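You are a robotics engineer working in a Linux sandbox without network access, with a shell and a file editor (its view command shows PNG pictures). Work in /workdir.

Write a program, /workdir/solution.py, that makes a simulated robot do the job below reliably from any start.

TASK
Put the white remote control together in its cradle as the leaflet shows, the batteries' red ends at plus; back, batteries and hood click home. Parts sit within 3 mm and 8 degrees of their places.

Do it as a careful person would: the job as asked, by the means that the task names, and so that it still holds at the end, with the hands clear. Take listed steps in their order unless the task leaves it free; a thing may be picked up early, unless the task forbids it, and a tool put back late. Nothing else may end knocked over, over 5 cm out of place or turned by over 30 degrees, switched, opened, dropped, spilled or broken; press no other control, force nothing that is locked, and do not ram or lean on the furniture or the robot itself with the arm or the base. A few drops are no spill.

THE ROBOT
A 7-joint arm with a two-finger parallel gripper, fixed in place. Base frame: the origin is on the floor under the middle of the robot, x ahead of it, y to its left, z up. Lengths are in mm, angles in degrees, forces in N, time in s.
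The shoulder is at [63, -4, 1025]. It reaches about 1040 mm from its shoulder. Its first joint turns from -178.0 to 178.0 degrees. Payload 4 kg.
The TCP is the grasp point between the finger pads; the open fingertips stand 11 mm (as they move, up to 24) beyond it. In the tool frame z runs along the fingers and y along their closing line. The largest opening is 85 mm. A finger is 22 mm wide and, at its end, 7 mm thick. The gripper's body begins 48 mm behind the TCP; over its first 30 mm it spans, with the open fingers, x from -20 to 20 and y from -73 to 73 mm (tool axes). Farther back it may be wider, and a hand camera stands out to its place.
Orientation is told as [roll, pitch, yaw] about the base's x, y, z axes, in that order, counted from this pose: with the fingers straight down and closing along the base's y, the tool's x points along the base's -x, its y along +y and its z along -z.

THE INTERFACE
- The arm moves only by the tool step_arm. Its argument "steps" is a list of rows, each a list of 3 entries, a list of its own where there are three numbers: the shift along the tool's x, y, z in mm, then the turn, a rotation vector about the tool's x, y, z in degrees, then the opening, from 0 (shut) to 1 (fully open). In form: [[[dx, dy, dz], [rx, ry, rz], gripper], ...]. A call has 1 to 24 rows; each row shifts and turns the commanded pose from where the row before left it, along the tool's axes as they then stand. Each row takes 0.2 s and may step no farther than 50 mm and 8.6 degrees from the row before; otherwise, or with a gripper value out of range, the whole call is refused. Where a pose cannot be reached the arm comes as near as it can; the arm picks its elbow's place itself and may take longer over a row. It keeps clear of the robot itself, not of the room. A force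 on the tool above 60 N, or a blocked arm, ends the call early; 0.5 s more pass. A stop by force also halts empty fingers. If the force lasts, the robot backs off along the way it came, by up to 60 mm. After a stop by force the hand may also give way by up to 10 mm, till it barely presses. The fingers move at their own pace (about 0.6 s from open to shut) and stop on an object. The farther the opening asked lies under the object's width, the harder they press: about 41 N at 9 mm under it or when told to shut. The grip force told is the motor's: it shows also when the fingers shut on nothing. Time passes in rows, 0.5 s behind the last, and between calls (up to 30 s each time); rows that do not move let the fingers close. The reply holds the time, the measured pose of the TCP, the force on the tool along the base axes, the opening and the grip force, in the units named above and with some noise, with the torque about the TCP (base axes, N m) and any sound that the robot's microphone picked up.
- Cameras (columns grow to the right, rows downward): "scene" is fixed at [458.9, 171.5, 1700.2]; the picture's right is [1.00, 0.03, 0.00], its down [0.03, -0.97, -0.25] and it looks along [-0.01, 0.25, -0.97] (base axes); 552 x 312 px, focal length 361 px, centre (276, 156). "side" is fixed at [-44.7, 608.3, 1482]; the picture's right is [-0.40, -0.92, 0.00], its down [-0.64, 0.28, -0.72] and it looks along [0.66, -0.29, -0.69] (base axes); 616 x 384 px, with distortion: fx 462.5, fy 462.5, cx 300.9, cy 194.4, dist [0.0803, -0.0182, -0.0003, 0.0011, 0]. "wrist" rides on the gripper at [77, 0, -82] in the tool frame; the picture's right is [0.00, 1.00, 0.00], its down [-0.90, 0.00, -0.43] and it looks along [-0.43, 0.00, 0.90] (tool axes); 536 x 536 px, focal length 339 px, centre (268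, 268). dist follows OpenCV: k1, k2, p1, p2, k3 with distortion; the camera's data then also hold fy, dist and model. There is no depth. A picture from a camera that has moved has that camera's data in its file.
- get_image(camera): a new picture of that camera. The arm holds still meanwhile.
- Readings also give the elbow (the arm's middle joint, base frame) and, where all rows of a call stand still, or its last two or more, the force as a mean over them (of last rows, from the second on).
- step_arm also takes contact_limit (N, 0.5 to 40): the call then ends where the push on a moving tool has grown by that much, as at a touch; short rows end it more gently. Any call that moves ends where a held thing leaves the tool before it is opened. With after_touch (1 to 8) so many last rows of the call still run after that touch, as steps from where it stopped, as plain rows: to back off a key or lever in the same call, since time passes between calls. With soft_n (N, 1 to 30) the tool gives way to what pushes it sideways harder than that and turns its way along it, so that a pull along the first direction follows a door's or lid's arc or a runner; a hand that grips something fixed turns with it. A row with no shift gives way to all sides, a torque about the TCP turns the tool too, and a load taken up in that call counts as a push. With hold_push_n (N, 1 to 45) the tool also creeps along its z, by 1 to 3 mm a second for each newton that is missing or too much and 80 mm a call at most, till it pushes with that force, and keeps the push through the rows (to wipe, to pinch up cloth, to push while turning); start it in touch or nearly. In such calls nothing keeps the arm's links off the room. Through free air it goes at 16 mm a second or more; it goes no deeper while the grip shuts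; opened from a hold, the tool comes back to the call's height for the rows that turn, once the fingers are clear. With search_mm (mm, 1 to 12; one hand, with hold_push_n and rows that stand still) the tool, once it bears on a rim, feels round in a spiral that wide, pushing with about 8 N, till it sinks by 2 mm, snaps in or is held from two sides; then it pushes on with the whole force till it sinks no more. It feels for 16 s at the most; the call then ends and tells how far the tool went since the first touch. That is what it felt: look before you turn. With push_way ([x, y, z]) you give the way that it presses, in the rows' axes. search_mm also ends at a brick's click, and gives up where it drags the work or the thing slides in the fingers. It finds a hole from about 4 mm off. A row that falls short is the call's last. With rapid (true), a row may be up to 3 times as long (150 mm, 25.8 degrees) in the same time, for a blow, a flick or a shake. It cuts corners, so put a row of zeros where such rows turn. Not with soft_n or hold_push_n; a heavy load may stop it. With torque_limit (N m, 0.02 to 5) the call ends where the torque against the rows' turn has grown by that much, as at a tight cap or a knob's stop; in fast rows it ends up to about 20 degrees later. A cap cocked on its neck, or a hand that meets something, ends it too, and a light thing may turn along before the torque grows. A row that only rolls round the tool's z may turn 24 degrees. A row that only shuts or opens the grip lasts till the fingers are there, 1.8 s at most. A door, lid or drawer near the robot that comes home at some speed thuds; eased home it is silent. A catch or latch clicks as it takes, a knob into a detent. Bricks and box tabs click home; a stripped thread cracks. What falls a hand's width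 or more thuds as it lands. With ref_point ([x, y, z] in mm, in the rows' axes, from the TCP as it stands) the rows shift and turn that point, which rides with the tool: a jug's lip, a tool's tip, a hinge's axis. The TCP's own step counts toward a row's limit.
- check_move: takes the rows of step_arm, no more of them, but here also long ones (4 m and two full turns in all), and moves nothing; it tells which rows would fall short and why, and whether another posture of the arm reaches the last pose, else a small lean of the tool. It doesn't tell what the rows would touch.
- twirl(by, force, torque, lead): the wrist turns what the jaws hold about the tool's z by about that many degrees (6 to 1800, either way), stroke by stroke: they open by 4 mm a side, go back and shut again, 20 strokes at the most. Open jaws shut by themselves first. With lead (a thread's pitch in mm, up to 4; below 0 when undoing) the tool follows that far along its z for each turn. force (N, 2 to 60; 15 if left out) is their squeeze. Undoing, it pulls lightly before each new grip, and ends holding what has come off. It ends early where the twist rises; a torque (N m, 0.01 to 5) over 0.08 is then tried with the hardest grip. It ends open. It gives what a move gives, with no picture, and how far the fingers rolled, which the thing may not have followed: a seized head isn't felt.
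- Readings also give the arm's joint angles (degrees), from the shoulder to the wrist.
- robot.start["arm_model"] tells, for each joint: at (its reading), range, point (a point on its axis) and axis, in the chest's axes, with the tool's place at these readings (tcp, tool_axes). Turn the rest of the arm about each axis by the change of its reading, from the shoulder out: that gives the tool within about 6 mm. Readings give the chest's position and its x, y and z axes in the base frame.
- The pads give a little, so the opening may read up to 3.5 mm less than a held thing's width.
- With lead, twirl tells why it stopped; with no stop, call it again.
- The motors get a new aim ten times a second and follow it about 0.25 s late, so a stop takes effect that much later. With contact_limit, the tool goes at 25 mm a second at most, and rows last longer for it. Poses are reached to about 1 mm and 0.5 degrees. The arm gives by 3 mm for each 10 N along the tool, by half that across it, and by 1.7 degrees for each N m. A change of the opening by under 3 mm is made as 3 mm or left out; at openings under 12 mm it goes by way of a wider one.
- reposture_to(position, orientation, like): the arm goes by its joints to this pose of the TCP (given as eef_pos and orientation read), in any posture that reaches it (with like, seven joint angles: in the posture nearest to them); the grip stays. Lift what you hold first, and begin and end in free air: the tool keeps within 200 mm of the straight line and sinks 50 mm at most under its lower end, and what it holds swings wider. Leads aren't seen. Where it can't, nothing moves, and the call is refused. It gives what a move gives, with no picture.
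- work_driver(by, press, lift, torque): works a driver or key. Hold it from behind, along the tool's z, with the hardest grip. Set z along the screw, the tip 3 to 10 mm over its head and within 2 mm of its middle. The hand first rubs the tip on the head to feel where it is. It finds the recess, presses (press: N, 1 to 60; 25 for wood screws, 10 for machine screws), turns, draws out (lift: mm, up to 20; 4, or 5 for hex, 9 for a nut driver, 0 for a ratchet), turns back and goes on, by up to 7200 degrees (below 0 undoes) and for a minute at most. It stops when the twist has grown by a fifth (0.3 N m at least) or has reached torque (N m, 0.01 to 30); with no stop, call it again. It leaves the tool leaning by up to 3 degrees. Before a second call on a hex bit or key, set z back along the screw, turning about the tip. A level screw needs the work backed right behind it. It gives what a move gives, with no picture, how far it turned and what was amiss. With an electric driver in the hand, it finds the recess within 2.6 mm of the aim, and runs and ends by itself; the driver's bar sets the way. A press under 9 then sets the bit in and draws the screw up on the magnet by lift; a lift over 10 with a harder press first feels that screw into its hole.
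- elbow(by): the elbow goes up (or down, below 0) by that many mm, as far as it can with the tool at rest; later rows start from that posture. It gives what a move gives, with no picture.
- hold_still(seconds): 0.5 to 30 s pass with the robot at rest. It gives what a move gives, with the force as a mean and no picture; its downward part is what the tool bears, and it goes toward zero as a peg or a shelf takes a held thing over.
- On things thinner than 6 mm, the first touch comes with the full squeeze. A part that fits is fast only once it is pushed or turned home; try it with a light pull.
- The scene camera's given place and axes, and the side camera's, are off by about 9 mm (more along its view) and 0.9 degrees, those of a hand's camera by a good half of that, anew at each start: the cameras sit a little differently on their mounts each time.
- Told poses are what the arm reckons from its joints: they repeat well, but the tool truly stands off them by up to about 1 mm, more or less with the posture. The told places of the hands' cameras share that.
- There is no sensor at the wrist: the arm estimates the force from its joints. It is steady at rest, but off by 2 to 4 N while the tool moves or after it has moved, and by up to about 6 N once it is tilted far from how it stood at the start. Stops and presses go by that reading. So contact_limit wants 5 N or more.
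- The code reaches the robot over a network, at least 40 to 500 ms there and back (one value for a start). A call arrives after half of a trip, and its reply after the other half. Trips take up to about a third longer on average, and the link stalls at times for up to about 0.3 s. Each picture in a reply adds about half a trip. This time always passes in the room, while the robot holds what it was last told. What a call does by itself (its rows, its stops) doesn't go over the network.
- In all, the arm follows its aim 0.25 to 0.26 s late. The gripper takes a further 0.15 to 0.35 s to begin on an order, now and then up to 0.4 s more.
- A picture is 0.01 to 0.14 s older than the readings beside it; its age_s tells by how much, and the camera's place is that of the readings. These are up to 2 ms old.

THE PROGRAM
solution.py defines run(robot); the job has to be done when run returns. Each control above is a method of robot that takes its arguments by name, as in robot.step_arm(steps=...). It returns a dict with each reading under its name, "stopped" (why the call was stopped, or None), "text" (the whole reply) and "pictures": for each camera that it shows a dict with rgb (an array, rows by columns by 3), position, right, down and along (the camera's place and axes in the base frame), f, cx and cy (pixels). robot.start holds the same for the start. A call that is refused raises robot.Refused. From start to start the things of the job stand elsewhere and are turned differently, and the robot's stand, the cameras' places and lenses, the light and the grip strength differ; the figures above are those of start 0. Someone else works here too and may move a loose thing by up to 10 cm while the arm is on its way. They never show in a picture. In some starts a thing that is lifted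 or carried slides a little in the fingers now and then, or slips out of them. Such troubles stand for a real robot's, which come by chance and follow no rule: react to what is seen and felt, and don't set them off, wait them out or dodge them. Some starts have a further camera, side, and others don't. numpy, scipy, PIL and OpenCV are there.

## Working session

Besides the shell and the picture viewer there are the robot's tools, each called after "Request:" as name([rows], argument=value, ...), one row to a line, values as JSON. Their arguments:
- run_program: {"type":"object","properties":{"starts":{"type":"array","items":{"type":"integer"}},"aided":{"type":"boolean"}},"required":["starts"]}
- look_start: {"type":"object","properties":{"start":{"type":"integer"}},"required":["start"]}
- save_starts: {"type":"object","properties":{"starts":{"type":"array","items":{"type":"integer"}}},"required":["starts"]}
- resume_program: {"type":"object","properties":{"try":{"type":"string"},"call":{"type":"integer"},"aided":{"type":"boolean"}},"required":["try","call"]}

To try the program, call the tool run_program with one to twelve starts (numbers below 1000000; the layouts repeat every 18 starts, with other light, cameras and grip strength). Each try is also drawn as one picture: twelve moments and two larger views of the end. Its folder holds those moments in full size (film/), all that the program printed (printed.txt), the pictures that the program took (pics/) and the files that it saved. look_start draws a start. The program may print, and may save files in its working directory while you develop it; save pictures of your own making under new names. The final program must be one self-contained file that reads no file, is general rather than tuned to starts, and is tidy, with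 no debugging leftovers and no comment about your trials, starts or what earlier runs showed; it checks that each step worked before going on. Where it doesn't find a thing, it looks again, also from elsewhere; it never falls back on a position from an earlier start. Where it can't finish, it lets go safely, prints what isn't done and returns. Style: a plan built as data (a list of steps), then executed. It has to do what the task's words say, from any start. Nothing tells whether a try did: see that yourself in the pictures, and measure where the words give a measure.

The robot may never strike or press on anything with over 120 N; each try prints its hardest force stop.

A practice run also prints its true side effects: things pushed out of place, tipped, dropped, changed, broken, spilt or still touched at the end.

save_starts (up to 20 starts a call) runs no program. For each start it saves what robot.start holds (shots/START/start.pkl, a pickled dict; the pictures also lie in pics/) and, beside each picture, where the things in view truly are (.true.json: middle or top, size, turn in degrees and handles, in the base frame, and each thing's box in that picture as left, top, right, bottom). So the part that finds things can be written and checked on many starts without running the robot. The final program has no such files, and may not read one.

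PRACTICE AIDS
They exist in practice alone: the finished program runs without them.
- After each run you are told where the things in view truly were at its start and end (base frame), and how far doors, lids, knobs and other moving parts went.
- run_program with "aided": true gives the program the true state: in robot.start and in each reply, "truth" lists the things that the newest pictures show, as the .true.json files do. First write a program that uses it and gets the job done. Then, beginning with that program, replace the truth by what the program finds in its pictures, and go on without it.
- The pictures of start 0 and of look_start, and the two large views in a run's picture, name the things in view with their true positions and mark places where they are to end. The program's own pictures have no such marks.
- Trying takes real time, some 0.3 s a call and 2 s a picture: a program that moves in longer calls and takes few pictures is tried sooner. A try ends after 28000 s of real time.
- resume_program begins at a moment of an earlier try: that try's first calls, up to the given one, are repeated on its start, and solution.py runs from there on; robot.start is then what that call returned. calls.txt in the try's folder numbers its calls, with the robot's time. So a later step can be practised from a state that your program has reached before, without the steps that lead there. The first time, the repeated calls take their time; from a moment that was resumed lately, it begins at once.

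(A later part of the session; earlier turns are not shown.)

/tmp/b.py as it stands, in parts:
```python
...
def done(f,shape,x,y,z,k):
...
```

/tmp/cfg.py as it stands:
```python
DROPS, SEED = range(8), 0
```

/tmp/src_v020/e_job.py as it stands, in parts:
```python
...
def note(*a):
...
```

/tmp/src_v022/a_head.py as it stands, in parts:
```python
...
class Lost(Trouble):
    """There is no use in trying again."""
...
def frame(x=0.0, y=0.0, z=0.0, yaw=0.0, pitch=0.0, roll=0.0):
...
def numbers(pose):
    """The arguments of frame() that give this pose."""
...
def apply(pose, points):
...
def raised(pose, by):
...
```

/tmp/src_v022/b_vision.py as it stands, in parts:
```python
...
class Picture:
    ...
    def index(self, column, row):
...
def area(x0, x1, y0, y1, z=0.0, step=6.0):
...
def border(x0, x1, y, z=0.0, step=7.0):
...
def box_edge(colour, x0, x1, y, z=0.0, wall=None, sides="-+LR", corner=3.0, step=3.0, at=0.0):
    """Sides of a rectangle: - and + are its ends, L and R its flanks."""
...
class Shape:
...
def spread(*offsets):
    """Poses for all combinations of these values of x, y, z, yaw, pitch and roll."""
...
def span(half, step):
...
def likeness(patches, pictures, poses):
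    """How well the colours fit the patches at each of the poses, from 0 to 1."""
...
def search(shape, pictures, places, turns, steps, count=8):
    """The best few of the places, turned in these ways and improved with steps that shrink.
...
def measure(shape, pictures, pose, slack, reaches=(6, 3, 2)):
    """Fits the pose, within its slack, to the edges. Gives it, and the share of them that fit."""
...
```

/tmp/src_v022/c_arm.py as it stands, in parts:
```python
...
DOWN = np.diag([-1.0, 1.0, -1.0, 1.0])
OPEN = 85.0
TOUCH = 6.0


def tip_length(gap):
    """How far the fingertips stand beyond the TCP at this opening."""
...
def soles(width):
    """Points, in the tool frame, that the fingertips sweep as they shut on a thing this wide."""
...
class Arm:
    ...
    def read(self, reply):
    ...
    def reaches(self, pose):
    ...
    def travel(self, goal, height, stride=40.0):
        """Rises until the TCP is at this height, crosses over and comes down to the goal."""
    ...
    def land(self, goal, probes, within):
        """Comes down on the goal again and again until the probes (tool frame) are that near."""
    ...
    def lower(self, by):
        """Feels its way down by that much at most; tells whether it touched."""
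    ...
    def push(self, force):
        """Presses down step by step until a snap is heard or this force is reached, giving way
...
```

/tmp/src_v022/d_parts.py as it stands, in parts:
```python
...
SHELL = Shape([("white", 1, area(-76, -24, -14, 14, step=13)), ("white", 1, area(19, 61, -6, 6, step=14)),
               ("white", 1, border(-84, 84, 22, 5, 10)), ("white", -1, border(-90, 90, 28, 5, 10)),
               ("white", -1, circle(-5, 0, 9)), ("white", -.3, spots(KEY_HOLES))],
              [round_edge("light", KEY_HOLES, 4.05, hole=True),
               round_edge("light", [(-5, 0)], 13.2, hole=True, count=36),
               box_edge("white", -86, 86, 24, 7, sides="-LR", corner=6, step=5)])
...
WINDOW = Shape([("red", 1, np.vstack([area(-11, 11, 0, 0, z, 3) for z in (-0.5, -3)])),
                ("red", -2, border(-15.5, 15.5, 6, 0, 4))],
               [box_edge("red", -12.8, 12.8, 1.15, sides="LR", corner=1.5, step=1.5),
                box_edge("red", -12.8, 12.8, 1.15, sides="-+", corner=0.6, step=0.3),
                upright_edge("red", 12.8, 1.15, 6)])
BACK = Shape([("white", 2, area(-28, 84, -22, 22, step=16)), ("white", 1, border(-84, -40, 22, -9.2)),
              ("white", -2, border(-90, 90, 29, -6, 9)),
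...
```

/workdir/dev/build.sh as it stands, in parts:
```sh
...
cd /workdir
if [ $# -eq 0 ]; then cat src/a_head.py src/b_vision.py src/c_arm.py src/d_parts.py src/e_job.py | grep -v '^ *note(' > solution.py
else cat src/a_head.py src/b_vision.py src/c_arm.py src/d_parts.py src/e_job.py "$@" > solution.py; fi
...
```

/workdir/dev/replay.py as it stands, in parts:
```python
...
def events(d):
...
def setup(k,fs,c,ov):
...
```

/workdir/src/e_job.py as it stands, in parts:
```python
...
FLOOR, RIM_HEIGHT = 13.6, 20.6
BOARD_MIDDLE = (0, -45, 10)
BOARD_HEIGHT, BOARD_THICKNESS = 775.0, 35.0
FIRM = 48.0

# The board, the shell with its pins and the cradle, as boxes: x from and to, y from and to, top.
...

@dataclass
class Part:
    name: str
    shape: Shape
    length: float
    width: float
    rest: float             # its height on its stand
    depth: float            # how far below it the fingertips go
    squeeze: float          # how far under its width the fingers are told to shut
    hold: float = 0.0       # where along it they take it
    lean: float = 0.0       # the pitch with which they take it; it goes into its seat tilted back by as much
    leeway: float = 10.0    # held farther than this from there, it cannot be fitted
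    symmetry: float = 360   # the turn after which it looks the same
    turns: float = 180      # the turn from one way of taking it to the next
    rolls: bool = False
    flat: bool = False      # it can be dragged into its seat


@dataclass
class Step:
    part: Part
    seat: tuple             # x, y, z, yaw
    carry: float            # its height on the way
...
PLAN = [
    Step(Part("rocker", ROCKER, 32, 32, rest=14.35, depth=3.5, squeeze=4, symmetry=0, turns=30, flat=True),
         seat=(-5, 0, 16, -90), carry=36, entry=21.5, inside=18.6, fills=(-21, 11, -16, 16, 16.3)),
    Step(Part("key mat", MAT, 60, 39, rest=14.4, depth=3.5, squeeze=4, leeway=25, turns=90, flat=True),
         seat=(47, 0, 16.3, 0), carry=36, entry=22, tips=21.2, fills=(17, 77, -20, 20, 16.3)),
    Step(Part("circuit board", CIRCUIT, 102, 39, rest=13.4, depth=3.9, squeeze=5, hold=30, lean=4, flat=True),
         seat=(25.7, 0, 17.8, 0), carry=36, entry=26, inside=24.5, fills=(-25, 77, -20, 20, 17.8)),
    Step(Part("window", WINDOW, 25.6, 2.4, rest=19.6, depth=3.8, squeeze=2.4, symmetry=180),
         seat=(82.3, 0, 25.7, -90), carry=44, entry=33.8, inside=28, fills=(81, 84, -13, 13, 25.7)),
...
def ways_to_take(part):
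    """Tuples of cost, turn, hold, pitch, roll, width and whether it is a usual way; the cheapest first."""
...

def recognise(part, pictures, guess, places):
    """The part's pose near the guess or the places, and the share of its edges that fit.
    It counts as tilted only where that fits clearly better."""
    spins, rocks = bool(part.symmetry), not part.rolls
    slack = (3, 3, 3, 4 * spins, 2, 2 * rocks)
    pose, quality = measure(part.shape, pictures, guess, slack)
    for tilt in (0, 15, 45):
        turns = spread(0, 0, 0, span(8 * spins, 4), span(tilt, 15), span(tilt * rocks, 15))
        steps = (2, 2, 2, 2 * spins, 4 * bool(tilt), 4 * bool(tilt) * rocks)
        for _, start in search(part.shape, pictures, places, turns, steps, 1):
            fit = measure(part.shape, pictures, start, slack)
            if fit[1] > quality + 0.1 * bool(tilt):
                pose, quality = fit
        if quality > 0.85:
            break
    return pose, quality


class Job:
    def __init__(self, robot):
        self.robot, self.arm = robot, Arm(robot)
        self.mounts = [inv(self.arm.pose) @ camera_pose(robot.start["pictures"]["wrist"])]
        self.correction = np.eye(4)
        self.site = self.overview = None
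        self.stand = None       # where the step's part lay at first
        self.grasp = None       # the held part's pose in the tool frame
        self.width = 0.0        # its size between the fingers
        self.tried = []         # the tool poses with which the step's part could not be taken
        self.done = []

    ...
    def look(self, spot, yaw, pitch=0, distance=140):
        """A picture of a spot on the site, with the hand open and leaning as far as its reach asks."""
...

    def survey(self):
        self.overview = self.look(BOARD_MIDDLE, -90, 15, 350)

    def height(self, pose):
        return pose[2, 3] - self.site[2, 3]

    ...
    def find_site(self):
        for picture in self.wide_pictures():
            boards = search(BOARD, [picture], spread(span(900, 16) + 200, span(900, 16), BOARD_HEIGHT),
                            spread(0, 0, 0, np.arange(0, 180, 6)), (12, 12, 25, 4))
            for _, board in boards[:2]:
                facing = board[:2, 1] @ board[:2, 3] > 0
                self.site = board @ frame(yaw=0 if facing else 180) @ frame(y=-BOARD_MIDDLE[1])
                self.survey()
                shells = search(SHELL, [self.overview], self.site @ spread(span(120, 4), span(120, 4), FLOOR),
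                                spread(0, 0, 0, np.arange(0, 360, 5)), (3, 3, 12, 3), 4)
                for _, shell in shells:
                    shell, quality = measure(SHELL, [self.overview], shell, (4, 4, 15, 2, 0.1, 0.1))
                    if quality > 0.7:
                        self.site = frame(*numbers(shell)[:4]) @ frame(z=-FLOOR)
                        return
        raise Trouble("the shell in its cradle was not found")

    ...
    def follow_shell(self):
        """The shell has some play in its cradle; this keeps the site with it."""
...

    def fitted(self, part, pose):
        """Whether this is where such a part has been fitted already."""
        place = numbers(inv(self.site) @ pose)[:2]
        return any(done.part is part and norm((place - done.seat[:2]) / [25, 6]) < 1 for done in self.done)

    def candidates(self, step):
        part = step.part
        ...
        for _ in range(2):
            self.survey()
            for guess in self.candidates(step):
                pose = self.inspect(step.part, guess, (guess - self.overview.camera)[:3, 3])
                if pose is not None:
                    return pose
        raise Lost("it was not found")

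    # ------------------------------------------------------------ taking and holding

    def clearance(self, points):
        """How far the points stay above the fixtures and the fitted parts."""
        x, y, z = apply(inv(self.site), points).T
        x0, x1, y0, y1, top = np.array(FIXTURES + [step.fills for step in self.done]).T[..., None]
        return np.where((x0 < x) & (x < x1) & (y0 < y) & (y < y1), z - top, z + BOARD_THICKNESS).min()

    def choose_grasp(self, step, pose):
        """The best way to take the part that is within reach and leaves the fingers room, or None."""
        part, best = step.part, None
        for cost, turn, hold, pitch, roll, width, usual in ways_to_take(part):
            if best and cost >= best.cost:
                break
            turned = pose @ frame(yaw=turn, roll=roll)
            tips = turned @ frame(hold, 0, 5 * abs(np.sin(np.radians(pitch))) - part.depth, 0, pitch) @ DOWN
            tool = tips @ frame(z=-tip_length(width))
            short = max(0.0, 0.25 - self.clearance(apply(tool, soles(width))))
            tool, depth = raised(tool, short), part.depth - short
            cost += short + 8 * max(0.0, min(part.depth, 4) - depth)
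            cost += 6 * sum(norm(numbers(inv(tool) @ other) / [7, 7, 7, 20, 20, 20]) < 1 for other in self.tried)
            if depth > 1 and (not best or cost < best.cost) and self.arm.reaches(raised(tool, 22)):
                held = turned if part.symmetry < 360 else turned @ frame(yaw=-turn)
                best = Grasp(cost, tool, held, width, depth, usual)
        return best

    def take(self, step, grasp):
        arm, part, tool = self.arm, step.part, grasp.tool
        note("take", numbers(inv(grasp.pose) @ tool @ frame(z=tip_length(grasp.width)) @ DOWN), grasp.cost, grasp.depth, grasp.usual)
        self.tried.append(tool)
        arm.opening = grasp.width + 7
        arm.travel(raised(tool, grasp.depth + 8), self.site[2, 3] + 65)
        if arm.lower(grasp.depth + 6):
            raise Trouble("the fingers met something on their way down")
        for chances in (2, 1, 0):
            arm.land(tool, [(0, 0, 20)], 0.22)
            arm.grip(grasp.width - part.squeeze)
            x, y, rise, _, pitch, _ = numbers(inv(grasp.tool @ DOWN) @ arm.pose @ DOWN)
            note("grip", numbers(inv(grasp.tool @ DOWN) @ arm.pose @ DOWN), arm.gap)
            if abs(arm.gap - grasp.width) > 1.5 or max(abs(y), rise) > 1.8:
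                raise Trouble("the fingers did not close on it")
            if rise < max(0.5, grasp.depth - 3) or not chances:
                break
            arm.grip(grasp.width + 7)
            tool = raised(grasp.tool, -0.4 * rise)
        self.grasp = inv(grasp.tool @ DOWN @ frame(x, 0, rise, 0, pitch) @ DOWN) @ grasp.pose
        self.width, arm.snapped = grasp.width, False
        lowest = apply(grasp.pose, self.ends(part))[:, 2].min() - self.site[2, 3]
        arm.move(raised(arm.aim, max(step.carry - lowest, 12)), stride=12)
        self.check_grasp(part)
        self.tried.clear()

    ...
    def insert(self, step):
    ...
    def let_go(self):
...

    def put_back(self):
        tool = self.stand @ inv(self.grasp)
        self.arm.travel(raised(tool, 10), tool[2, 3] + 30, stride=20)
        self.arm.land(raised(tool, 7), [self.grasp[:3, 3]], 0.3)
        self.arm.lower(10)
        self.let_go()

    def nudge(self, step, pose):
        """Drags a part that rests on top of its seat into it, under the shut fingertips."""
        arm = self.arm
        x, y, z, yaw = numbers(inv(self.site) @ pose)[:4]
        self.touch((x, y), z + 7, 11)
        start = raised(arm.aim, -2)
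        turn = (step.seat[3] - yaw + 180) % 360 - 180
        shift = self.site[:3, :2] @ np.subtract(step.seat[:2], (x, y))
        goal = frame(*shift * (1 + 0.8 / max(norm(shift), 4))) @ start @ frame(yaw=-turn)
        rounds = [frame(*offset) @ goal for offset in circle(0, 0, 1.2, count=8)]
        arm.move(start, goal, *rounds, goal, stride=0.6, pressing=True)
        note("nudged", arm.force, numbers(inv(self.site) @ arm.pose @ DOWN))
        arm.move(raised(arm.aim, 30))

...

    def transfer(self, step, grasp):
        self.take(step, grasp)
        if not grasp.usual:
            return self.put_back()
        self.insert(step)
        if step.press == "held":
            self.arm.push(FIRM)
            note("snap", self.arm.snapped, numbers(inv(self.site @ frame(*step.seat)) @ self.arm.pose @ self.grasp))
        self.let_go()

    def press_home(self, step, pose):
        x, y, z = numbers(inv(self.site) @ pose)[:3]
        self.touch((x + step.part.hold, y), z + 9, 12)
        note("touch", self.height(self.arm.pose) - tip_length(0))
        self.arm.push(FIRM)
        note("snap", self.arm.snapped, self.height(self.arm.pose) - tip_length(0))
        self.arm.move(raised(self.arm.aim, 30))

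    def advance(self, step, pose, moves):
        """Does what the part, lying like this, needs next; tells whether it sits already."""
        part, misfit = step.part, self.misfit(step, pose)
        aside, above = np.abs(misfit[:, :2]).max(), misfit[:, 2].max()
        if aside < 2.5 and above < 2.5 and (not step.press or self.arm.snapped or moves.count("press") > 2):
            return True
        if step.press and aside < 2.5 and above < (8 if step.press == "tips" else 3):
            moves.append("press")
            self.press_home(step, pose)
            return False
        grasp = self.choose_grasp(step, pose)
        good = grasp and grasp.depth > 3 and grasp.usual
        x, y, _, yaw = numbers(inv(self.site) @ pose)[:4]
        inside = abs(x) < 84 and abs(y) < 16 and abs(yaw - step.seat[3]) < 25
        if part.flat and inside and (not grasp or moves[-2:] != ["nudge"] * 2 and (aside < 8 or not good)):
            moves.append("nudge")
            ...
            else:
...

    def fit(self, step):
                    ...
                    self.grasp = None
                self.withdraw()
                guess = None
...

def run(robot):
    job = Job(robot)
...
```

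```bash
cd /workdir; cat > /tmp/edit2.py <<'E'
p='/workdir/src/e_job.py'; s=open(p).read()
def rep(a,b):
    global s
    assert s.count(a)==1,(s.count(a),a)
    s=s.replace(a,b)
def between(a,b,new):
    global s
    i=s.index(a); j=s.index(b,i); s=s[:i]+new+s[j:]
between('def recognise(','class Job:','''def recognise(part, pictures, guess, places):
    """Looks for the part near the guess and the places. It counts as tilted only where that fits clearly better."""
    spins, rocks = bool(part.symmetry), not part.rolls
    pose, quality = measure(part.shape, pictures, guess, (3, 3, 3, 4 * spins, 2, 2 * rocks))
    for tilt, step, rise, lean, margin in ((0, 0, 3, 2, 0), (15, 4, 7, 10, 0.07), (45, 4, 7, 10, 0.07)):
        turns = spread(0, 0, 0, span(8 * spins, 4), span(tilt, 15), span(tilt * rocks, 15))
        for _, fit in search(part.shape, pictures, places, turns, (2, 2, 2, 2 * spins, step, step * rocks), 1):
            for _ in range(2):
                fit, share = measure(part.shape, pictures, fit, (3, 3, rise, 4 * spins, lean, lean * rocks))
            if share > quality + margin:
                pose, quality = fit, share
        if quality > 0.9:
            break
    return Sighting(part, pose, quality, quality * likeness(part.shape.patches, pictures, pose[None])[0])


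''')
rep('''    flat: bool = False      # it can be dragged into its seat
''','''    flat: bool = False      # it can be dragged into its seat
    fallen: "Part" = None   # what it looks like when it has tipped over

    @property
    def forms(self):
        return [self, self.fallen] if self.fallen else [self]
''')
rep('''@dataclass
class Grasp:''','''@dataclass
class Sighting:
    form: Part
    pose: np.ndarray
    quality: float          # the share of its edges that fit
    merit: float            # that, times the likeness of its colours


@dataclass
class Grasp:''')
rep('''    Step(Part("window", WINDOW, 25.6, 2.4, rest=19.6, depth=3.8, squeeze=2.4, symmetry=180),''',
'''    Step(Part("window", WINDOW, 25.6, 2.4, rest=19.6, depth=3.8, squeeze=2.4, symmetry=180,
              fallen=Part("window", PANE, 25.6, 12, rest=8, depth=2.2, squeeze=4, symmetry=180)),''')
rep('''BOARD_MIDDLE = (0, -45, 10)
''','''BOARD_MIDDLE = (0, -45, 10)
SURVEYS = [BOARD_MIDDLE, (-150, -45, 10), (150, -45, 10)]
PERCH = (92.5, 0, 24.6)     # where a window that has tipped over is stood up, on the cradle's end
''')
rep('''        self.site = self.overview = None
        self.stand = None       # where the step's part lay at first
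''','''        self.site = None
        self.stands = {}        # where each kind of part lay at first
''')
rep("# the tool poses with which the step's part could not be taken","# the grasps that failed on the step's part")
between('    def survey(self):','    def height','''    def survey(self, spot):
        return self.look(spot, -90, 15, 350)

''')
rep('''                self.survey()
                shells = search(SHELL, [self.overview],''','''                overview = self.survey(BOARD_MIDDLE)
                shells = search(SHELL, [overview],''')
rep("measure(SHELL, [self.overview], shell,","measure(SHELL, [overview], shell,")
between('    def fitted(self','    # ------------------------------------------------------------ taking and holding','''    def mistaken(self, step, pose):
        """Whether this is a part that has been fitted already, or something below the seat."""
        place = numbers(inv(self.site) @ pose)[:3]
        seats = [done.seat for done in self.done if done.part is step.part]
        seats += [step.seat] * bool(-12 < place[2] - step.seat[2] < -2.5 and step.part.shape is BACK)
        return any(norm((place[:2] - seat[:2]) / [25, 6]) < 1 for seat in seats)

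    def guesses(self, step, expected):
        """Poses where the part may be, each with the way along which it may be far off."""
        if expected is not None:
            yield expected, np.array([0, 0, 1])
        for spot in SURVEYS:
            overview, found = self.survey(spot), []
            for form in step.part.forms:
                places = self.site @ spread(span(255, 3) + spot[0], span(165, 3) + spot[1], form.rest)
                turns = spread(0, 0, 0, step.seat[3] + span(form.symmetry / 2, 6))
                found += search(form.shape, [overview], places, turns, (2, 2, 3, 3 * bool(form.symmetry)))
            found = sorted((entry for entry in found if not self.mistaken(step, entry[1])), key=lambda entry: -entry[0])
            note("cand", *[f"{s:.2f}@{np.round(numbers(inv(self.site) @ p)[:4])}" for s, p in found[:3]])
            for score, pose in found[:3]:
                if score > 0.6 * found[0][0]:
                    yield pose, (pose - overview.camera)[:3, 3]

    def inspect(self, part, guess, way):
        """Looks at the guess closely, from two sides."""
        x, y, z, yaw = numbers(inv(self.site) @ guess)[:4]
        yaws = (0, -90) if abs(yaw + 90) < 45 else (-90, 0)
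        pictures = [self.look((x, y, z), turn, 0, max(140, part.length)) for turn in yaws]
        places = np.concatenate([frame(*way * (height - z) / way[2]) @ guess @ spread(span(9, 3), span(9, 3))
                                 for height in np.arange(4 - BOARD_THICKNESS, 44, 3)])
        return max((recognise(form, pictures, guess, places) for form in part.forms), key=lambda seen: seen.merit)

    def locate(self, step, expected):
        """The first clear sighting of the part, or else the best of the fair ones."""
        fair = []
        for guess, way in self.guesses(step, expected):
            seen = self.inspect(step.part, guess, way)
            note("seen", numbers(inv(self.site) @ seen.pose), f"q{seen.quality:.2f} s{seen.merit / (seen.quality + 1e-6):.2f}", "" if seen.form is step.part else "flat")
            if seen.quality > 0.55 and seen.merit > 0.15 and not self.mistaken(step, seen.pose):
                if seen.quality > 0.75 and seen.merit > 0.3:
                    return seen
                fair.append(seen)
        if not fair:
            raise Lost("it was not found")
        return max(fair, key=lambda seen: seen.quality)

''')
between('    def choose_grasp(self','    def take(self','''    def rate(self, cost, tool, pose, width, depth, usual):
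        """The grasp, lifted as far as the fingers need room; it costs more for that, and the more
        its fingers come down where they have failed before. None if it is no good."""
        points = apply(tool, soles(width))
        short = max(0.0, 0.25 - self.clearance(points))
        cost += short + 8 * max(0.0, short - max(0.0, depth - 4))
        for other in self.tried[1:]:
            x, y, _ = np.abs(apply(inv(other.tool), points)).T
            cost += 5 * np.mean((x < 13) & (other.width / 2 < y) & (y < other.width / 2 + 12))
        if depth - short > 1 and self.arm.reaches(raised(tool, 22)):
            return Grasp(cost, raised(tool, short), pose, width, depth - short, usual)
        return None

    def choose_grasp(self, part, pose):
        """The best way to take the part that is within reach and leaves the fingers room, or None."""
        best = None
        for cost, turn, hold, pitch, roll, width, usual in ways_to_take(part):
            if best and cost >= best.cost:
                break
            turned = pose @ frame(yaw=turn, roll=roll)
            tips = turned @ frame(hold, 0, 5 * abs(np.sin(np.radians(pitch))) - part.depth, 0, pitch) @ DOWN
            held = turned if part.symmetry < 360 else turned @ frame(yaw=-turn)
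            grasp = self.rate(cost, tips @ frame(z=-tip_length(width)), held, width, part.depth, usual)
            if grasp and (not best or grasp.cost < best.cost):
                best = grasp
        return best

''')
rep('''    def take(self, step, grasp):
        arm, part, tool = self.arm, step.part, grasp.tool
''','''    def take(self, part, grasp, carry):
        arm, tool = self.arm, grasp.tool
''')
rep("self.tried.append(tool)","self.tried.append(grasp)")
rep("max(step.carry - lowest, 12)","max(carry - lowest, 12)")
between('    def put_back(self):','    def nudge(','''    def put_down(self, pose):
        tool = pose @ inv(self.grasp)
        self.arm.travel(raised(tool, 10), tool[2, 3] + 30, stride=20)
        self.arm.land(raised(tool, 7), [self.grasp[:3, 3]], 0.3)
        self.arm.lower(10)
        self.let_go()

    def stand_up(self, step, seen):
        """Pinches the ends of a window that lies flat with a corner of the leaning fingers,
        and turns it upright onto the perch."""
        pane, grasps = seen.form, []
        for turn in (90, -90):
            across = seen.pose @ frame(yaw=turn)
            tool = across @ frame(-2, 0, -pane.depth, 0, -35) @ DOWN @ frame(-11, 0, -tip_length(pane.length))
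            grasps.append(self.rate(0, tool, across, pane.length, pane.depth, False))
        if not any(grasps):
            raise Lost("the fingers cannot get at it")
        self.take(pane, min(filter(None, grasps), key=lambda grasp: grasp.cost), step.carry)
        self.put_down(self.site @ frame(*PERCH, pitch=90))
        return self.site @ frame(*PERCH, step.seat[3]) @ frame(z=pane.width / 2)

''')
between('    def transfer(self','    def press_home','''    def transfer(self, step, grasp):
        """Takes the part to its seat or, if it cannot be fitted from this grasp, to its stand."""
        self.take(step.part, grasp, step.carry)
        if not grasp.usual:
            self.put_down(self.stands[step.part.name])
            return self.stands[step.part.name]
        self.insert(step)
        if step.press == "held":
            self.arm.push(FIRM)
            note("snap", self.arm.snapped, numbers(inv(self.site @ frame(*step.seat)) @ self.arm.pose @ self.grasp))
        self.let_go()
        return self.site @ frame(*step.seat)

''')
s=s[:s.index('    def advance(self')]+'''    def advance(self, step, seen, moves):
        """Does what the part, lying like this, needs next. Gives where it should be then,
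        or None if it sits already."""
        if seen.form is not step.part:
            return self.stand_up(step, seen)
        part, pose, misfit = step.part, seen.pose, self.misfit(step, seen.pose)
        aside, above = np.abs(misfit[:, :2]).max(), misfit[:, 2].max()
        if aside < 2.5 and above < 2.5 and (not step.press or self.arm.snapped or moves.count("press") > 2):
            return None
        if step.press and aside < 2.5 and above < (8 if step.press == "tips" else 3):
            moves.append("press")
            self.press_home(step, pose)
            return self.site @ frame(*step.seat)
        grasp = self.choose_grasp(part, pose)
        x, y, _, yaw = numbers(inv(self.site) @ pose)[:4]
        inside = abs(x) < 84 and abs(y) < 16 and abs(yaw - step.seat[3]) < 25
        if part.flat and inside and (not grasp or moves[-2:] != ["nudge"] * 2 and (aside < 8 or grasp.depth < 3)):
            moves.append("nudge")
            caught = part.symmetry and step.seat[2] + above > RIM_HEIGHT + 1.5 and np.abs(misfit[:, 1]).max() > 2
            (self.centre if caught else self.nudge)(step, pose)
            return self.site @ frame(x, y, *step.seat[2:]) if caught else self.site @ frame(*step.seat)
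        if not grasp:
            raise Lost("the fingers cannot get at it")
        moves.append("transfer")
        return self.transfer(step, grasp)

    def fit(self, step):
        """Looks at the part and does what is still to be done with it, until it sits."""
        self.tried, self.arm.snapped = [], False
        expected, moves = None, []
        self.follow_shell()
        for _ in range(14):
            try:
                seen = self.locate(step, expected)
                self.stands.setdefault(step.part.name, seen.pose)
                expected = self.advance(step, seen, moves)
                if expected is None:
                    return
            except Lost:
                raise
            except Trouble as trouble:
                print(f"{step.part.name}: {trouble}; looking again")
                note("TROUBLE", trouble)
                if isinstance(trouble, Slipped):
                    self.grasp = None
                self.withdraw(self.stands.get(step.part.name))
                expected = None
        raise Lost("it does not sit in its place")

    def withdraw(self, stand=None):
        """Puts what the fingers hold back on its stand, opens them and lifts them clear."""
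        if self.grasp is not None and stand is not None:
            with suppress(Trouble):
                return self.put_down(stand)
        with suppress(Trouble):
            self.let_go()


'''+s[s.index('def run(robot)'):]
open(p,'w').write(s)
p='/workdir/src/d_parts.py'; s=open(p).read()
rep('''BACK = Shape(''','''PANE = Shape([("red", 1, area(-11, 11, -4.5, 4.5, step=3)), ("red", -2, border(-16, 16, 9, -1, 4))],
             [box_edge("red", -12.8, 12.8, 5.75, wall=1.8, corner=1.5, step=1.5)])
BACK = Shape(''')
open(p,'w').write(s)
E
python3 /tmp/edit2.py
cat > /tmp/h.py <<'E'
import sys; sys.argv=['x','0']
exec(open('dev/replay.py').read())
for d in sorted(glob.glob('runs/022_*'))+['runs/021_start1001','runs/021_start1010']:
    d=d[5:]
    for k,n,fs,c,ov,old,q0 in events(d):
        if k!=3: continue
        ps,S,g,places=setup(k,fs,c,ov); part=PLAN[k].part
        tr=[t for t in ps[0].r['truth']+ps[1].r['truth'] if 'window' in t['name']]
        o=f'{d} {n} '+(f"T{np.round(apply(inv(S),tr[0]['centre']))} {tr[0]['tilt']} {round(tr[0]['yaw']-numbers(S)[3])}" if tr else '')
        t=time.time()
        for form in part.forms:
            r=recognise(form,ps,g,places); o+=f' | {np.round(numbers(inv(S)@r.pose)).astype(int)} q{r.quality:.2f} m{r.merit:.2f}'
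        print(o,f't{time.time()-t:.0f}',flush=True)
E
python3 /tmp/h.py | sed 's/  */ /g; s/022_start//'
```

```text
1003 401 T[140. 4. 13.] 0 0 | [140 5 20 -90 0 -1] q1.00 m0.98 | [142 6 9 -88 8 -50] q0.57 m0.31 t1
1003 424 T[106. 2. 5.] 0 0 | [107 2 12 -90 0 -1] q1.00 m0.94 | [106 3 16 -90 -1 -69] q0.68 m0.30 t1
1004 307 T[140. 5. 13.] 0 0 | [141 4 20 -90 1 -1] q0.97 m0.96 | [143 5 8 -88 7 -49] q0.54 m0.33 t1
1004 333 T[114. 4. 0.] 90 14 | [116 4 11 -89 -4 1] q0.49 m0.25 | [115 4 2 -88 2 -1] q0.97 m0.97 t1
1004 339 T[114. 4. 0.] 90 14 | [119 4 2 -88 0 -4] q0.88 m0.43 | [115 4 2 -88 0 -3] q1.00 m1.00 t1
1004 345 T[114. 4. 0.] 90 14 | [112 1 22 -72 38 8] q0.50 m0.22 | [115 4 2 -88 0 -3] q1.00 m1.00 t1
1004 354 T[114. 4. 0.] 90 14 | [119 4 3 -88 1 -3] q0.96 m0.47 | [115 4 2 -88 1 -2] q1.00 m1.00 t0
1004 360 T[114. 4. 0.] 90 14 | [119 4 2 -87 2 -4] q0.91 m0.44 | [115 4 2 -88 1 -3] q0.98 m0.98 t0
1004 366 T[114. 4. 0.] 90 14 | [ 216 24 16 -136 1 0] q0.27 m0.11 | [ 223 29 5 -159 -66 -23] q0.42 m0.24 t1
1005 350 T[141. 5. 13.] 0 0 | [140 5 19 -90 0 0] q1.00 m1.00 | [143 5 7 -86 11 -51] q0.59 m0.32 t1
1005 374 T[88. -1. 21.] 106 180 | [ 93 -1 22 -90 1 -41] q0.81 m0.41 | [ 88 0 22 -90 -1 -3] q0.90 m0.89 t2
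1005 403 T[93. -0. 19.] 90 186 | [ 97 0 22 -89 2 -2] q0.96 m0.47 | [ 93 0 22 -89 5 1] q0.94 m0.94 t0
1005 432 T[92. 2. 19.] 90 194 | [ 96 2 22 -90 0 0] q0.91 m0.45 | [ 92 2 22 -90 2 -1] q1.00 m1.00 t0
1006 495 T[138. 5. 14.] 0 0 | [139 5 20 -90 -1 -1] q1.00 m0.99 | [141 4 12 -90 -3 -52] q0.57 m0.39 t1
1006 517 T[135. 7. 14.] 30 0 | [134 6 19 -92 -2 30] q1.00 m0.66 | [138 6 15 -92 -2 -58] q0.95 m0.65 t1
1006 541 T[135. 7. 14.] 27 0 | [136 7 17 -92 -11 12] q0.86 m0.62 | [138 6 15 -89 3 -58] q0.84 m0.55 t1
1006 560 T[135. 7. 14.] 27 0 | [135 6 18 -89 3 12] q0.91 m0.45 | [138 6 14 -90 2 -60] q0.94 m0.56 t1
1006 583 T[136. 7. 14.] 28 0 | [135 7 18 -90 -12 27] q0.78 m0.35 | [138 7 15 -90 2 -59] q0.93 m0.60 t1
1006 629 T[160. -3. 1.] 90 28 | [156 -5 2 -72 4 67] q0.97 m0.52 | [161 -4 2 -72 3 -1] q0.99 m0.99 t0
1007 558 T[140. 6. 14.] 0 0 | [140 5 20 -90 1 0] q0.99 m0.98 | [141 4 14 -90 -1 -50] q0.59 m0.41 t1
1007 580 T[87. 4. 22.] 74 -9 | [ 85 5 24 -84 2 -1] q0.36 m0.17 | [ 87 4 23 -96 2 -9] q0.88 m0.87 t2
1007 599 T[87. 4. 22.] 74 -9 | [ 82 5 24 -97 1 51] q0.94 m0.48 | [ 88 4 23 -96 2 -9] q0.91 m0.90 t0
1007 628 T[91. 5. 21.] 79 -3 | [ 94 4 27 -93 0 0] q0.54 m0.26 | [ 91 4 21 -93 2 -2] q0.96 m0.95 t1
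1007 634 T[91. 5. 21.] 79 -3 | [ 91 4 26 -114 -1 -1] q0.39 m0.21 | [ 91 5 22 -93 2 -5] q0.99 m0.99 t1
1007 640 T[91. 5. 21.] 79 -3 | [ 91 5 26 -70 1 1] q0.41 m0.22 | [ 91 5 22 -93 1 -2] q0.90 m0.89 t2
1007 649 T[91. 5. 21.] 79 -3 | [ 86 5 22 -93 -1 46] q0.88 m0.44 | [ 91 5 22 -93 1 -2] q0.97 m0.96 t1
1007 655 T[91. 5. 21.] 79 -3 | [ 87 1 50 -89 10 4] q0.63 m0.27 | [ 91 5 22 -93 1 -1] q0.95 m0.94 t1
1007 663 T[91. 5. 21.] 79 -3 | [221 -19 24 -57 56 29] q0.37 m0.18 | [222 -23 11 -87 39 -37] q0.34 m0.19 t1
1010 310 T[140. 4. 14.] 0 0 | [140 4 20 -90 1 -1] q1.00 m1.00 | [138 4 23 -91 -1 -56] q0.66 m0.37 t1
1010 338 T[79. -0. 23.] 65 0 | [ 74 0 27 -90 2 56] q1.00 m0.51 | [ 79 0 24 -90 2 -20] q0.93 m0.92 t1
1010 344 T[79. -0. 23.] 65 0 | [ 74 0 27 -90 1 2] q0.63 m0.31 | [ 79 0 26 -90 -1 -4] q0.85 m0.81 t2
1010 350 T[79. -0. 23.] 65 0 | [ 73 0 26 -90 0 53] q1.00 m0.51 | [ 79 0 24 -90 0 -12] q0.91 m0.88 t1
1010 359 T[79. -0. 23.] 65 0 | [ 81 0 25 -100 4 -1] q0.35 m0.19 | [ 79 0 25 -90 1 -4] q0.88 m0.83 t2
1010 365 T[79. -0. 23.] 65 0 | [ 74 0 26 -90 0 -1] q0.48 m0.23 | [ 79 0 24 -90 0 -23] q0.97 m0.96 t1
1010 371 T[79. -0. 23.] 65 0 | [ 74 -2 32 -92 29 -3] q0.46 m0.21 | [ 79 0 25 -90 0 -15] q0.96 m0.94 t1
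021_start1001 231 T[140. 4. 13.] 0 0 | [140 5 19 -90 0 -2] q1.00 m0.99 | [142 5 8 -88 7 -52] q0.59 m0.35 t1
021_start1001 268 T[83. -1. 19.] 0 0 | [140 9 10 -90 0 0] q0.43 m0.02 | [142 7 15 -91 -1 0] q0.25 m0.01 t0
021_start1010 181 T[140. 5. 14.] 0 0 | [141 5 20 -90 1 -1] q1.00 m1.00 | [144 5 2 -88 9 -52] q0.59 m0.24 t1
021_start1010 214 T[82. 0. 20.] 0 0 | [135 2 24 -90 0 0] q0.09 m0.00 | [142 2 16 -90 0 0] q0.15 m0.01 t0
```

```bash
cd /workdir; cat > /tmp/ed.py <<'E'
class F:
    def __init__(s,p): s.p='/workdir/src/'+p; s.s=open(s.p).read()
    def rep(s,a,b):
        assert s.s.count(a)==1,(s.s.count(a),a)
        s.s=s.s.replace(a,b)
    def between(s,a,b,new):
        i=s.s.index(a); j=s.s.index(b,i); s.s=s.s[:i]+new+s.s[j:]
    def __enter__(s): return s
    def __exit__(s,e,*a):
        if e is None: open(s.p,'w').write(s.s)
E
cat > /tmp/edit3.py <<'E'
exec(open('/tmp/ed.py').read())
with F('e_job.py') as f:
    f.between('    def mistaken(','    def guesses(','''    def fitted(self, part, pose):
        """Whether this is where such a part has been fitted already."""
        place = numbers(inv(self.site) @ pose)[:2]
        return any(done.part is part and norm((place - done.seat[:2]) / [25, 6]) < 1 for done in self.done)

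''')
    f.rep('''            found = sorted((entry for entry in found if not self.mistaken(step, entry[1])), key=lambda entry: -entry[0])
''','''            found = [(score, pose) for score, pose in found if not self.fitted(step.part, pose)]
            found.sort(key=lambda entry: -entry[0])
''')
    f.rep('''            if seen.quality > 0.55 and seen.merit > 0.15 and not self.mistaken(step, seen.pose):
''','''            offset = numbers(inv(self.site) @ seen.pose)[:3] - step.seat[:3]
            under_seat = norm(offset[:2]) < 4 and offset[2] < -5
            if seen.quality > 0.55 and seen.merit > 0.15 and not (under_seat or self.fitted(step.part, seen.pose)):
''')
    f.rep("short = max(0.0, 0.25 - self.clearance(points))","short = max(0.0, 0.25 - self.clearance(np.vstack([points, apply(tool, BODY)])))")
    f.rep("self.rate(0, tool, across,","self.rate(5 * tool[2, 2], tool, across,")
with F('c_arm.py') as f:
    f.rep('''TOUCH = 6.0
''','''TOUCH = 6.0
BODY = [(x, y, z) for x, half, z in ((-20, 73, -48), (20, 73, -48), (95, 25, -65)) for y in (-half, half)]
''')
E
python3 /tmp/edit3.py; sed -i 's/self.withdraw()$/self.withdraw()/' dev/drop.py
echo "DROPS, SEED = [3, 5, 6], 0" > /tmp/cfg.py; dev/build.sh dev/debug.py dev/drop.py /tmp/cfg.py; python3 -m pyflakes solution.py 2>/dev/null | head
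```

```text
1191 solution.py
```

Request:
run_program(starts=[1003,1004,1005,1006,1007,1010], aided=true)

```text
start 1003: the program ran to its end; ended at 956 s after 640 calls; force stops 0; side effects: none; picture: runs/023_start1003/film.png
truly, at the start (base frame, mm): round blue rocker middle [191.0, 672.0, 785.0], turned -45.0 degrees; black key mat middle [251.0, 612.0, 785.0], turned -45.0 degrees; green circuit board middle [286.0, 732.0, 789.0], turned -45.0 degrees; red window middle [516.0, 502.0, 788.0], turned -45.0 degrees; back shell middle [431.0, 438.0, 787.0], turned -45.0 degrees; yellow battery middle [544.0, 438.0, 785.0], turned -45.0 degrees; yellow battery middle [580.0, 474.0, 785.0], turned -45.0 degrees; white battery hood middle [318.0, 544.0, 784.0], turned -45.0 degrees; thick cradle board middle [382.0, 566.0, 766.0], turned -45.0 degrees; front shell middle [414.0, 598.0, 791.0], turned -45.0 degrees
truly, at the end (base frame, mm): round blue rocker middle [408.0, 599.0, 787.0], turned -46.0 degrees; black key mat middle [445.0, 563.0, 787.0], turned -45.0 degrees; green circuit board middle [429.0, 577.0, 794.0], turned -46.0 degrees; red window middle [508.0, 597.0, 775.0], turned -86.0 degrees; back shell middle [412.0, 596.0, 798.0], turned -46.0 degrees; yellow battery middle [376.0, 642.0, 798.0], turned -46.0 degrees; yellow battery middle [367.0, 632.0, 798.0], turned -45.0 degrees; white battery hood middle [369.0, 639.0, 801.0], turned -46.0 degrees; front shell middle [412.0, 596.0, 791.0], turned -45.0 degrees; thick cradle board middle [380.0, 565.0, 766.0], turned -45.0 degrees; remote leaflet middle [575.0, 750.0, 873.0], turned -49.0 degrees; frosted bottle middle [691.0, 887.0, 821.0], turned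 -135.0 degrees; steel cup middle [746.0, 826.0, 766.0], turned -137.0 degrees
truly, parts that move: wipe pack lid turns from 0 (shut) to 150 (open) degrees: -0 at the start, -0 to -0 on the way, -0 at the end
window: forced; looking again
window: the fingers did not close on it; looking again
window: the fingers did not close on it; looking again
window: a view is out of reach; looking again
window: a view is out of reach; looking again
LOST window the fingers cannot get at it
battery: forced; looking again
battery: forced; looking again
battery: the fingers met something on their way down; looking again
battery: the fingers met something on their way down; looking again
The remote control is put together.

start 1004: the program ran to its end; ended at 934 s after 785 calls; force stops 0; side effects: none; picture: runs/023_start1004/film.png
truly, at the start (base frame, mm): round blue rocker middle [297.0, 566.0, 785.0], turned -45.0 degrees; black key mat middle [357.0, 506.0, 785.0], turned -45.0 degrees; green circuit board middle [392.0, 626.0, 789.0], turned -45.0 degrees; red window middle [622.0, 396.0, 788.0], turned -45.0 degrees; back shell middle [537.0, 332.0, 787.0], turned -45.0 degrees; yellow battery middle [650.0, 332.0, 785.0], turned -45.0 degrees; yellow battery middle [686.0, 368.0, 785.0], turned -45.0 degrees; white battery hood middle [424.0, 438.0, 784.0], turned -45.0 degrees
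truly, at the end (base frame, mm): round blue rocker middle [515.0, 496.0, 787.0], turned -45.0 degrees; black key mat middle [552.0, 458.0, 787.0], turned -45.0 degrees; green circuit board middle [537.0, 473.0, 794.0], turned -45.0 degrees; red window middle [603.0, 424.0, 775.0], turned -18.0 degrees; back shell middle [519.0, 492.0, 798.0], turned -45.0 degrees; yellow battery middle [483.0, 537.0, 798.0], turned -45.0 degrees; yellow battery middle [474.0, 527.0, 798.0], turned -45.0 degrees; white battery hood middle [476.0, 534.0, 801.0], turned -45.0 degrees; front shell middle [519.0, 492.0, 791.0], turned -45.0 degrees; thick cradle board middle [487.0, 460.0, 766.0], turned -45.0 degrees; remote leaflet middle [687.0, 639.0, 873.0], turned -44.0 degrees; blue bottle cap middle [797.0, 781.0, 898.0], turned -135.0 degrees; frosted bottle middle [797.0, 781.0, 821.0], turned -135.0 degrees
truly, parts that move: wipe pack lid turns from 0 (shut) to 150 (open) degrees: -0 at the start, -0 to -0 on the way, -0 at the end
window: forced; looking again
window: the fingers did not close on it; looking again
window: the fingers met something on their way down; looking again
window: the part slipped out of the fingers; looking again
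window: the fingers met something on their way down; looking again
window: the fingers did not close on it; looking again
window: the fingers did not close on it; looking again
window: the fingers did not close on it; looking again
window: the fingers did not close on it; looking again
LOST window the fingers cannot get at it
battery: forced; looking again
battery: forced; looking again
The remote control is put together.

start 1005: the program ran to its end; ended at 949 s after 724 calls; force stops 0; side effects: none; picture: runs/023_start1005/film.png
truly, at the start (base frame, mm): round blue rocker middle [155.0, 566.0, 785.0], turned -45.0 degrees; black key mat middle [216.0, 506.0, 785.0], turned -45.0 degrees; green circuit board middle [251.0, 626.0, 789.0], turned -45.0 degrees; red window middle [481.0, 396.0, 788.0], turned -45.0 degrees; back shell middle [396.0, 332.0, 787.0], turned -45.0 degrees; yellow battery middle [509.0, 332.0, 785.0], turned -45.0 degrees; yellow battery middle [544.0, 368.0, 785.0], turned -45.0 degrees; white battery hood middle [283.0, 438.0, 784.0], turned -45.0 degrees; thick cradle board middle [346.0, 460.0, 766.0], turned -45.0 degrees
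truly, at the end (base frame, mm): round blue rocker middle [374.0, 496.0, 787.0], turned -45.0 degrees; black key mat middle [411.0, 459.0, 787.0], turned -45.0 degrees; green circuit board middle [396.0, 474.0, 794.0], turned -45.0 degrees; red window middle [436.0, 434.0, 794.0], turned -45.0 degrees; back shell middle [378.0, 491.0, 798.0], turned -45.0 degrees; yellow battery middle [342.0, 537.0, 798.0], turned -45.0 degrees; yellow battery middle [332.0, 527.0, 798.0], turned -45.0 degrees; white battery hood middle [335.0, 534.0, 801.0], turned -45.0 degrees; front shell middle [378.0, 491.0, 791.0], turned -45.0 degrees; thick cradle board middle [346.0, 460.0, 766.0], turned -45.0 degrees; remote leaflet middle [519.0, 646.0, 873.0], turned -46.0 degrees; blue bottle cap middle [655.0, 781.0, 898.0], turned -135.0 degrees
truly, parts that move: wipe pack lid turns from 0 (shut) to 150 (open) degrees: -0 at the start, -0 to -0 on the way, -0 at the end
window: forced; looking again
window: it does not go into its seat; looking again
battery: forced; looking again
battery: forced; looking again
The remote control is put together.

start 1006: the program ran to its end; ended at 2773 s after 2453 calls; force stops 0; side effects: none; picture: runs/023_start1006/film.png
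truly, at the start (base frame, mm): round blue rocker middle [262.0, 601.0, 785.0], turned -45.0 degrees; black key mat middle [322.0, 541.0, 785.0], turned -45.0 degrees; green circuit board middle [357.0, 661.0, 789.0], turned -45.0 degrees; red window middle [587.0, 431.0, 788.0], turned -45.0 degrees; back shell middle [502.0, 368.0, 787.0], turned -45.0 degrees; yellow battery middle [615.0, 368.0, 785.0], turned -45.0 degrees; yellow battery middle [650.0, 403.0, 785.0], turned -45.0 degrees; white battery hood middle [389.0, 474.0, 784.0], turned -45.0 degrees; thick cradle board middle [452.0, 495.0, 766.0], turned -45.0 degrees; front shell middle [484.0, 527.0, 791.0], turned -45.0 degrees
truly, at the end (base frame, mm): round blue rocker middle [481.0, 531.0, 787.0], turned -41.0 degrees; black key mat middle [518.0, 494.0, 787.0], turned -45.0 degrees; green circuit board middle [503.0, 510.0, 794.0], turned -47.0 degrees; red window middle [551.0, 461.0, 794.0], turned -48.0 degrees; back shell middle [495.0, 535.0, 802.0], turned -38.0 degrees; yellow battery middle [388.0, 520.0, 779.0], turned -28.0 degrees; yellow battery middle [446.0, 565.0, 799.0], turned -40.0 degrees; white battery hood middle [389.0, 474.0, 784.0], turned -45.0 degrees; front shell middle [485.0, 528.0, 791.0], turned -45.0 degrees; thick cradle board middle [453.0, 495.0, 766.0], turned -45.0 degrees; remote leaflet middle [624.0, 693.0, 873.0], turned -47.0 degrees
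truly, parts that move: wipe pack lid turns from 0 (shut) to 150 (open) degrees: -0 at the start, -0 to -0 on the way, -0 at the end
key mat: the part slipped out of the fingers; looking again
window: forced; looking again
LOST window the fingers cannot get at it
back: the arm did not get there: stopped in row 1: the arm was blocked; the commanded pose is now the measured one; looking again
battery: forced; looking again
battery: forced; looking again
battery: the fingers met something on their way down; looking again
LOST battery it does not sit in its place
hood: it does not go into its seat; looking again
hood: the part slipped out of the fingers; looking again
hood: it does not go into its seat; looking again
hood: it does not go into its seat; looking again
hood: it does not go into its seat; looking again
hood: it does not go into its seat; looking again
hood: it does not go into its seat; looking again
hood: it does not go into its seat; looking again
hood: it does not go into its seat; looking again
hood: it does not go into its seat; looking again
hood: it does not go into its seat; looking again
hood: it does not go into its seat; looking again
hood: it does not go into its seat; looking again
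LOST hood it does not sit in its place
The remote control is put together.

start 1007: the program ran to its end; ended at 812 s after 673 calls; force stops 0; side effects: none; picture: runs/023_start1007/film.png
truly, at the start (base frame, mm): round blue rocker middle [120.0, 530.0, 785.0], turned -45.0 degrees; black key mat middle [180.0, 470.0, 785.0], turned -45.0 degrees; green circuit board middle [216.0, 590.0, 789.0], turned -45.0 degrees; red window middle [445.0, 361.0, 788.0], turned -45.0 degrees; back shell middle [361.0, 297.0, 787.0], turned -45.0 degrees; yellow battery middle [474.0, 297.0, 785.0], turned -45.0 degrees; yellow battery middle [509.0, 332.0, 785.0], turned -45.0 degrees; white battery hood middle [247.0, 403.0, 784.0], turned -45.0 degrees; front shell middle [343.0, 456.0, 791.0], turned -45.0 degrees; thick cradle board middle [311.0, 424.0, 766.0], turned -45.0 degrees; remote leaflet middle [496.0, 611.0, 873.0], turned -48.0 degrees
truly, at the end (base frame, mm): round blue rocker middle [339.0, 459.0, 787.0], turned -46.0 degrees; black key mat middle [376.0, 422.0, 787.0], turned -45.0 degrees; green circuit board middle [361.0, 438.0, 794.0], turned -45.0 degrees; red window middle [395.0, 401.0, 798.0], turned -134.0 degrees; back shell middle [343.0, 455.0, 798.0], turned -45.0 degrees; yellow battery middle [298.0, 491.0, 798.0], turned -45.0 degrees; yellow battery middle [307.0, 501.0, 798.0], turned -45.0 degrees; white battery hood middle [300.0, 498.0, 801.0], turned -45.0 degrees; front shell middle [343.0, 455.0, 791.0], turned -45.0 degrees; thick cradle board middle [311.0, 424.0, 766.0], turned -45.0 degrees; remote leaflet middle [496.0, 611.0, 873.0], turned -48.0 degrees; blue bottle cap middle [620.0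, 746.0, 898.0], turned -135.0 degrees; frosted bottle middle [620.0, 746.0, 821.0], turned -135.0 degrees
truly, parts that move: wipe pack lid turns from 0 (shut) to 150 (open) degrees: -0 at the start, -0 to -0 on the way, -0 at the end
window: forced; looking again
LOST window the fingers cannot get at it
battery: forced; looking again
battery: the fingers did not close on it; looking again
battery: the fingers did not close on it; looking again
battery: the fingers did not close on it; looking again
battery: the fingers did not close on it; looking again
battery: the fingers did not close on it; looking again
battery: the fingers did not close on it; looking again
battery: forced; looking again
The remote control is put together.

start 1010: the program ran to its end; ended at 708 s after 606 calls; force stops 0; side effects: none; picture: runs/023_start1010/film.png
truly, at the start (base frame, mm): round blue rocker middle [226.0, 424.0, 785.0], turned -45.0 degrees; black key mat middle [286.0, 364.0, 785.0], turned -45.0 degrees; green circuit board middle [322.0, 484.0, 789.0], turned -45.0 degrees; red window middle [551.0, 255.0, 788.0], turned -45.0 degrees; back shell middle [467.0, 191.0, 787.0], turned -45.0 degrees; yellow battery middle [580.0, 191.0, 785.0], turned -45.0 degrees; yellow battery middle [615.0, 226.0, 785.0], turned -45.0 degrees; white battery hood middle [353.0, 297.0, 784.0], turned -45.0 degrees; front shell middle [449.0, 350.0, 791.0], turned -45.0 degrees; thick cradle board middle [417.0, 318.0, 766.0], turned -45.0 degrees; remote leaflet middle [617.0, 496.0, 873.0], turned -46.0 degrees
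truly, at the end (base frame, mm): round blue rocker middle [445.0, 354.0, 787.0], turned -45.0 degrees; black key mat middle [481.0, 317.0, 787.0], turned -45.0 degrees; green circuit board middle [466.0, 333.0, 794.0], turned -45.0 degrees; red window middle [507.0, 292.0, 794.0], turned -45.0 degrees; back shell middle [448.0, 350.0, 798.0], turned -45.0 degrees; yellow battery middle [403.0, 386.0, 798.0], turned -45.0 degrees; yellow battery middle [413.0, 396.0, 798.0], turned -45.0 degrees; white battery hood middle [406.0, 393.0, 801.0], turned -45.0 degrees; front shell middle [448.0, 350.0, 791.0], turned -45.0 degrees; thick cradle board middle [417.0, 318.0, 766.0], turned -45.0 degrees; remote leaflet middle [617.0, 496.0, 873.0], turned -46.0 degrees; blue bottle cap middle [726.0, 640.0, 898.0], turned -135.0 degrees; frosted bottle middle [726.0, 640.0, 821.0], turned -135.0 degrees; steel cup middle [776.0, 568.0, 766.0], turned -134.0 degrees
truly, parts that move: wipe pack lid turns from 0 (shut) to 150 (open) degrees: -0 at the start, -0 to -0 on the way, -0 at the end
window: forced; looking again
battery: forced; looking again
battery: forced; looking again
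The remote control is put together.
```

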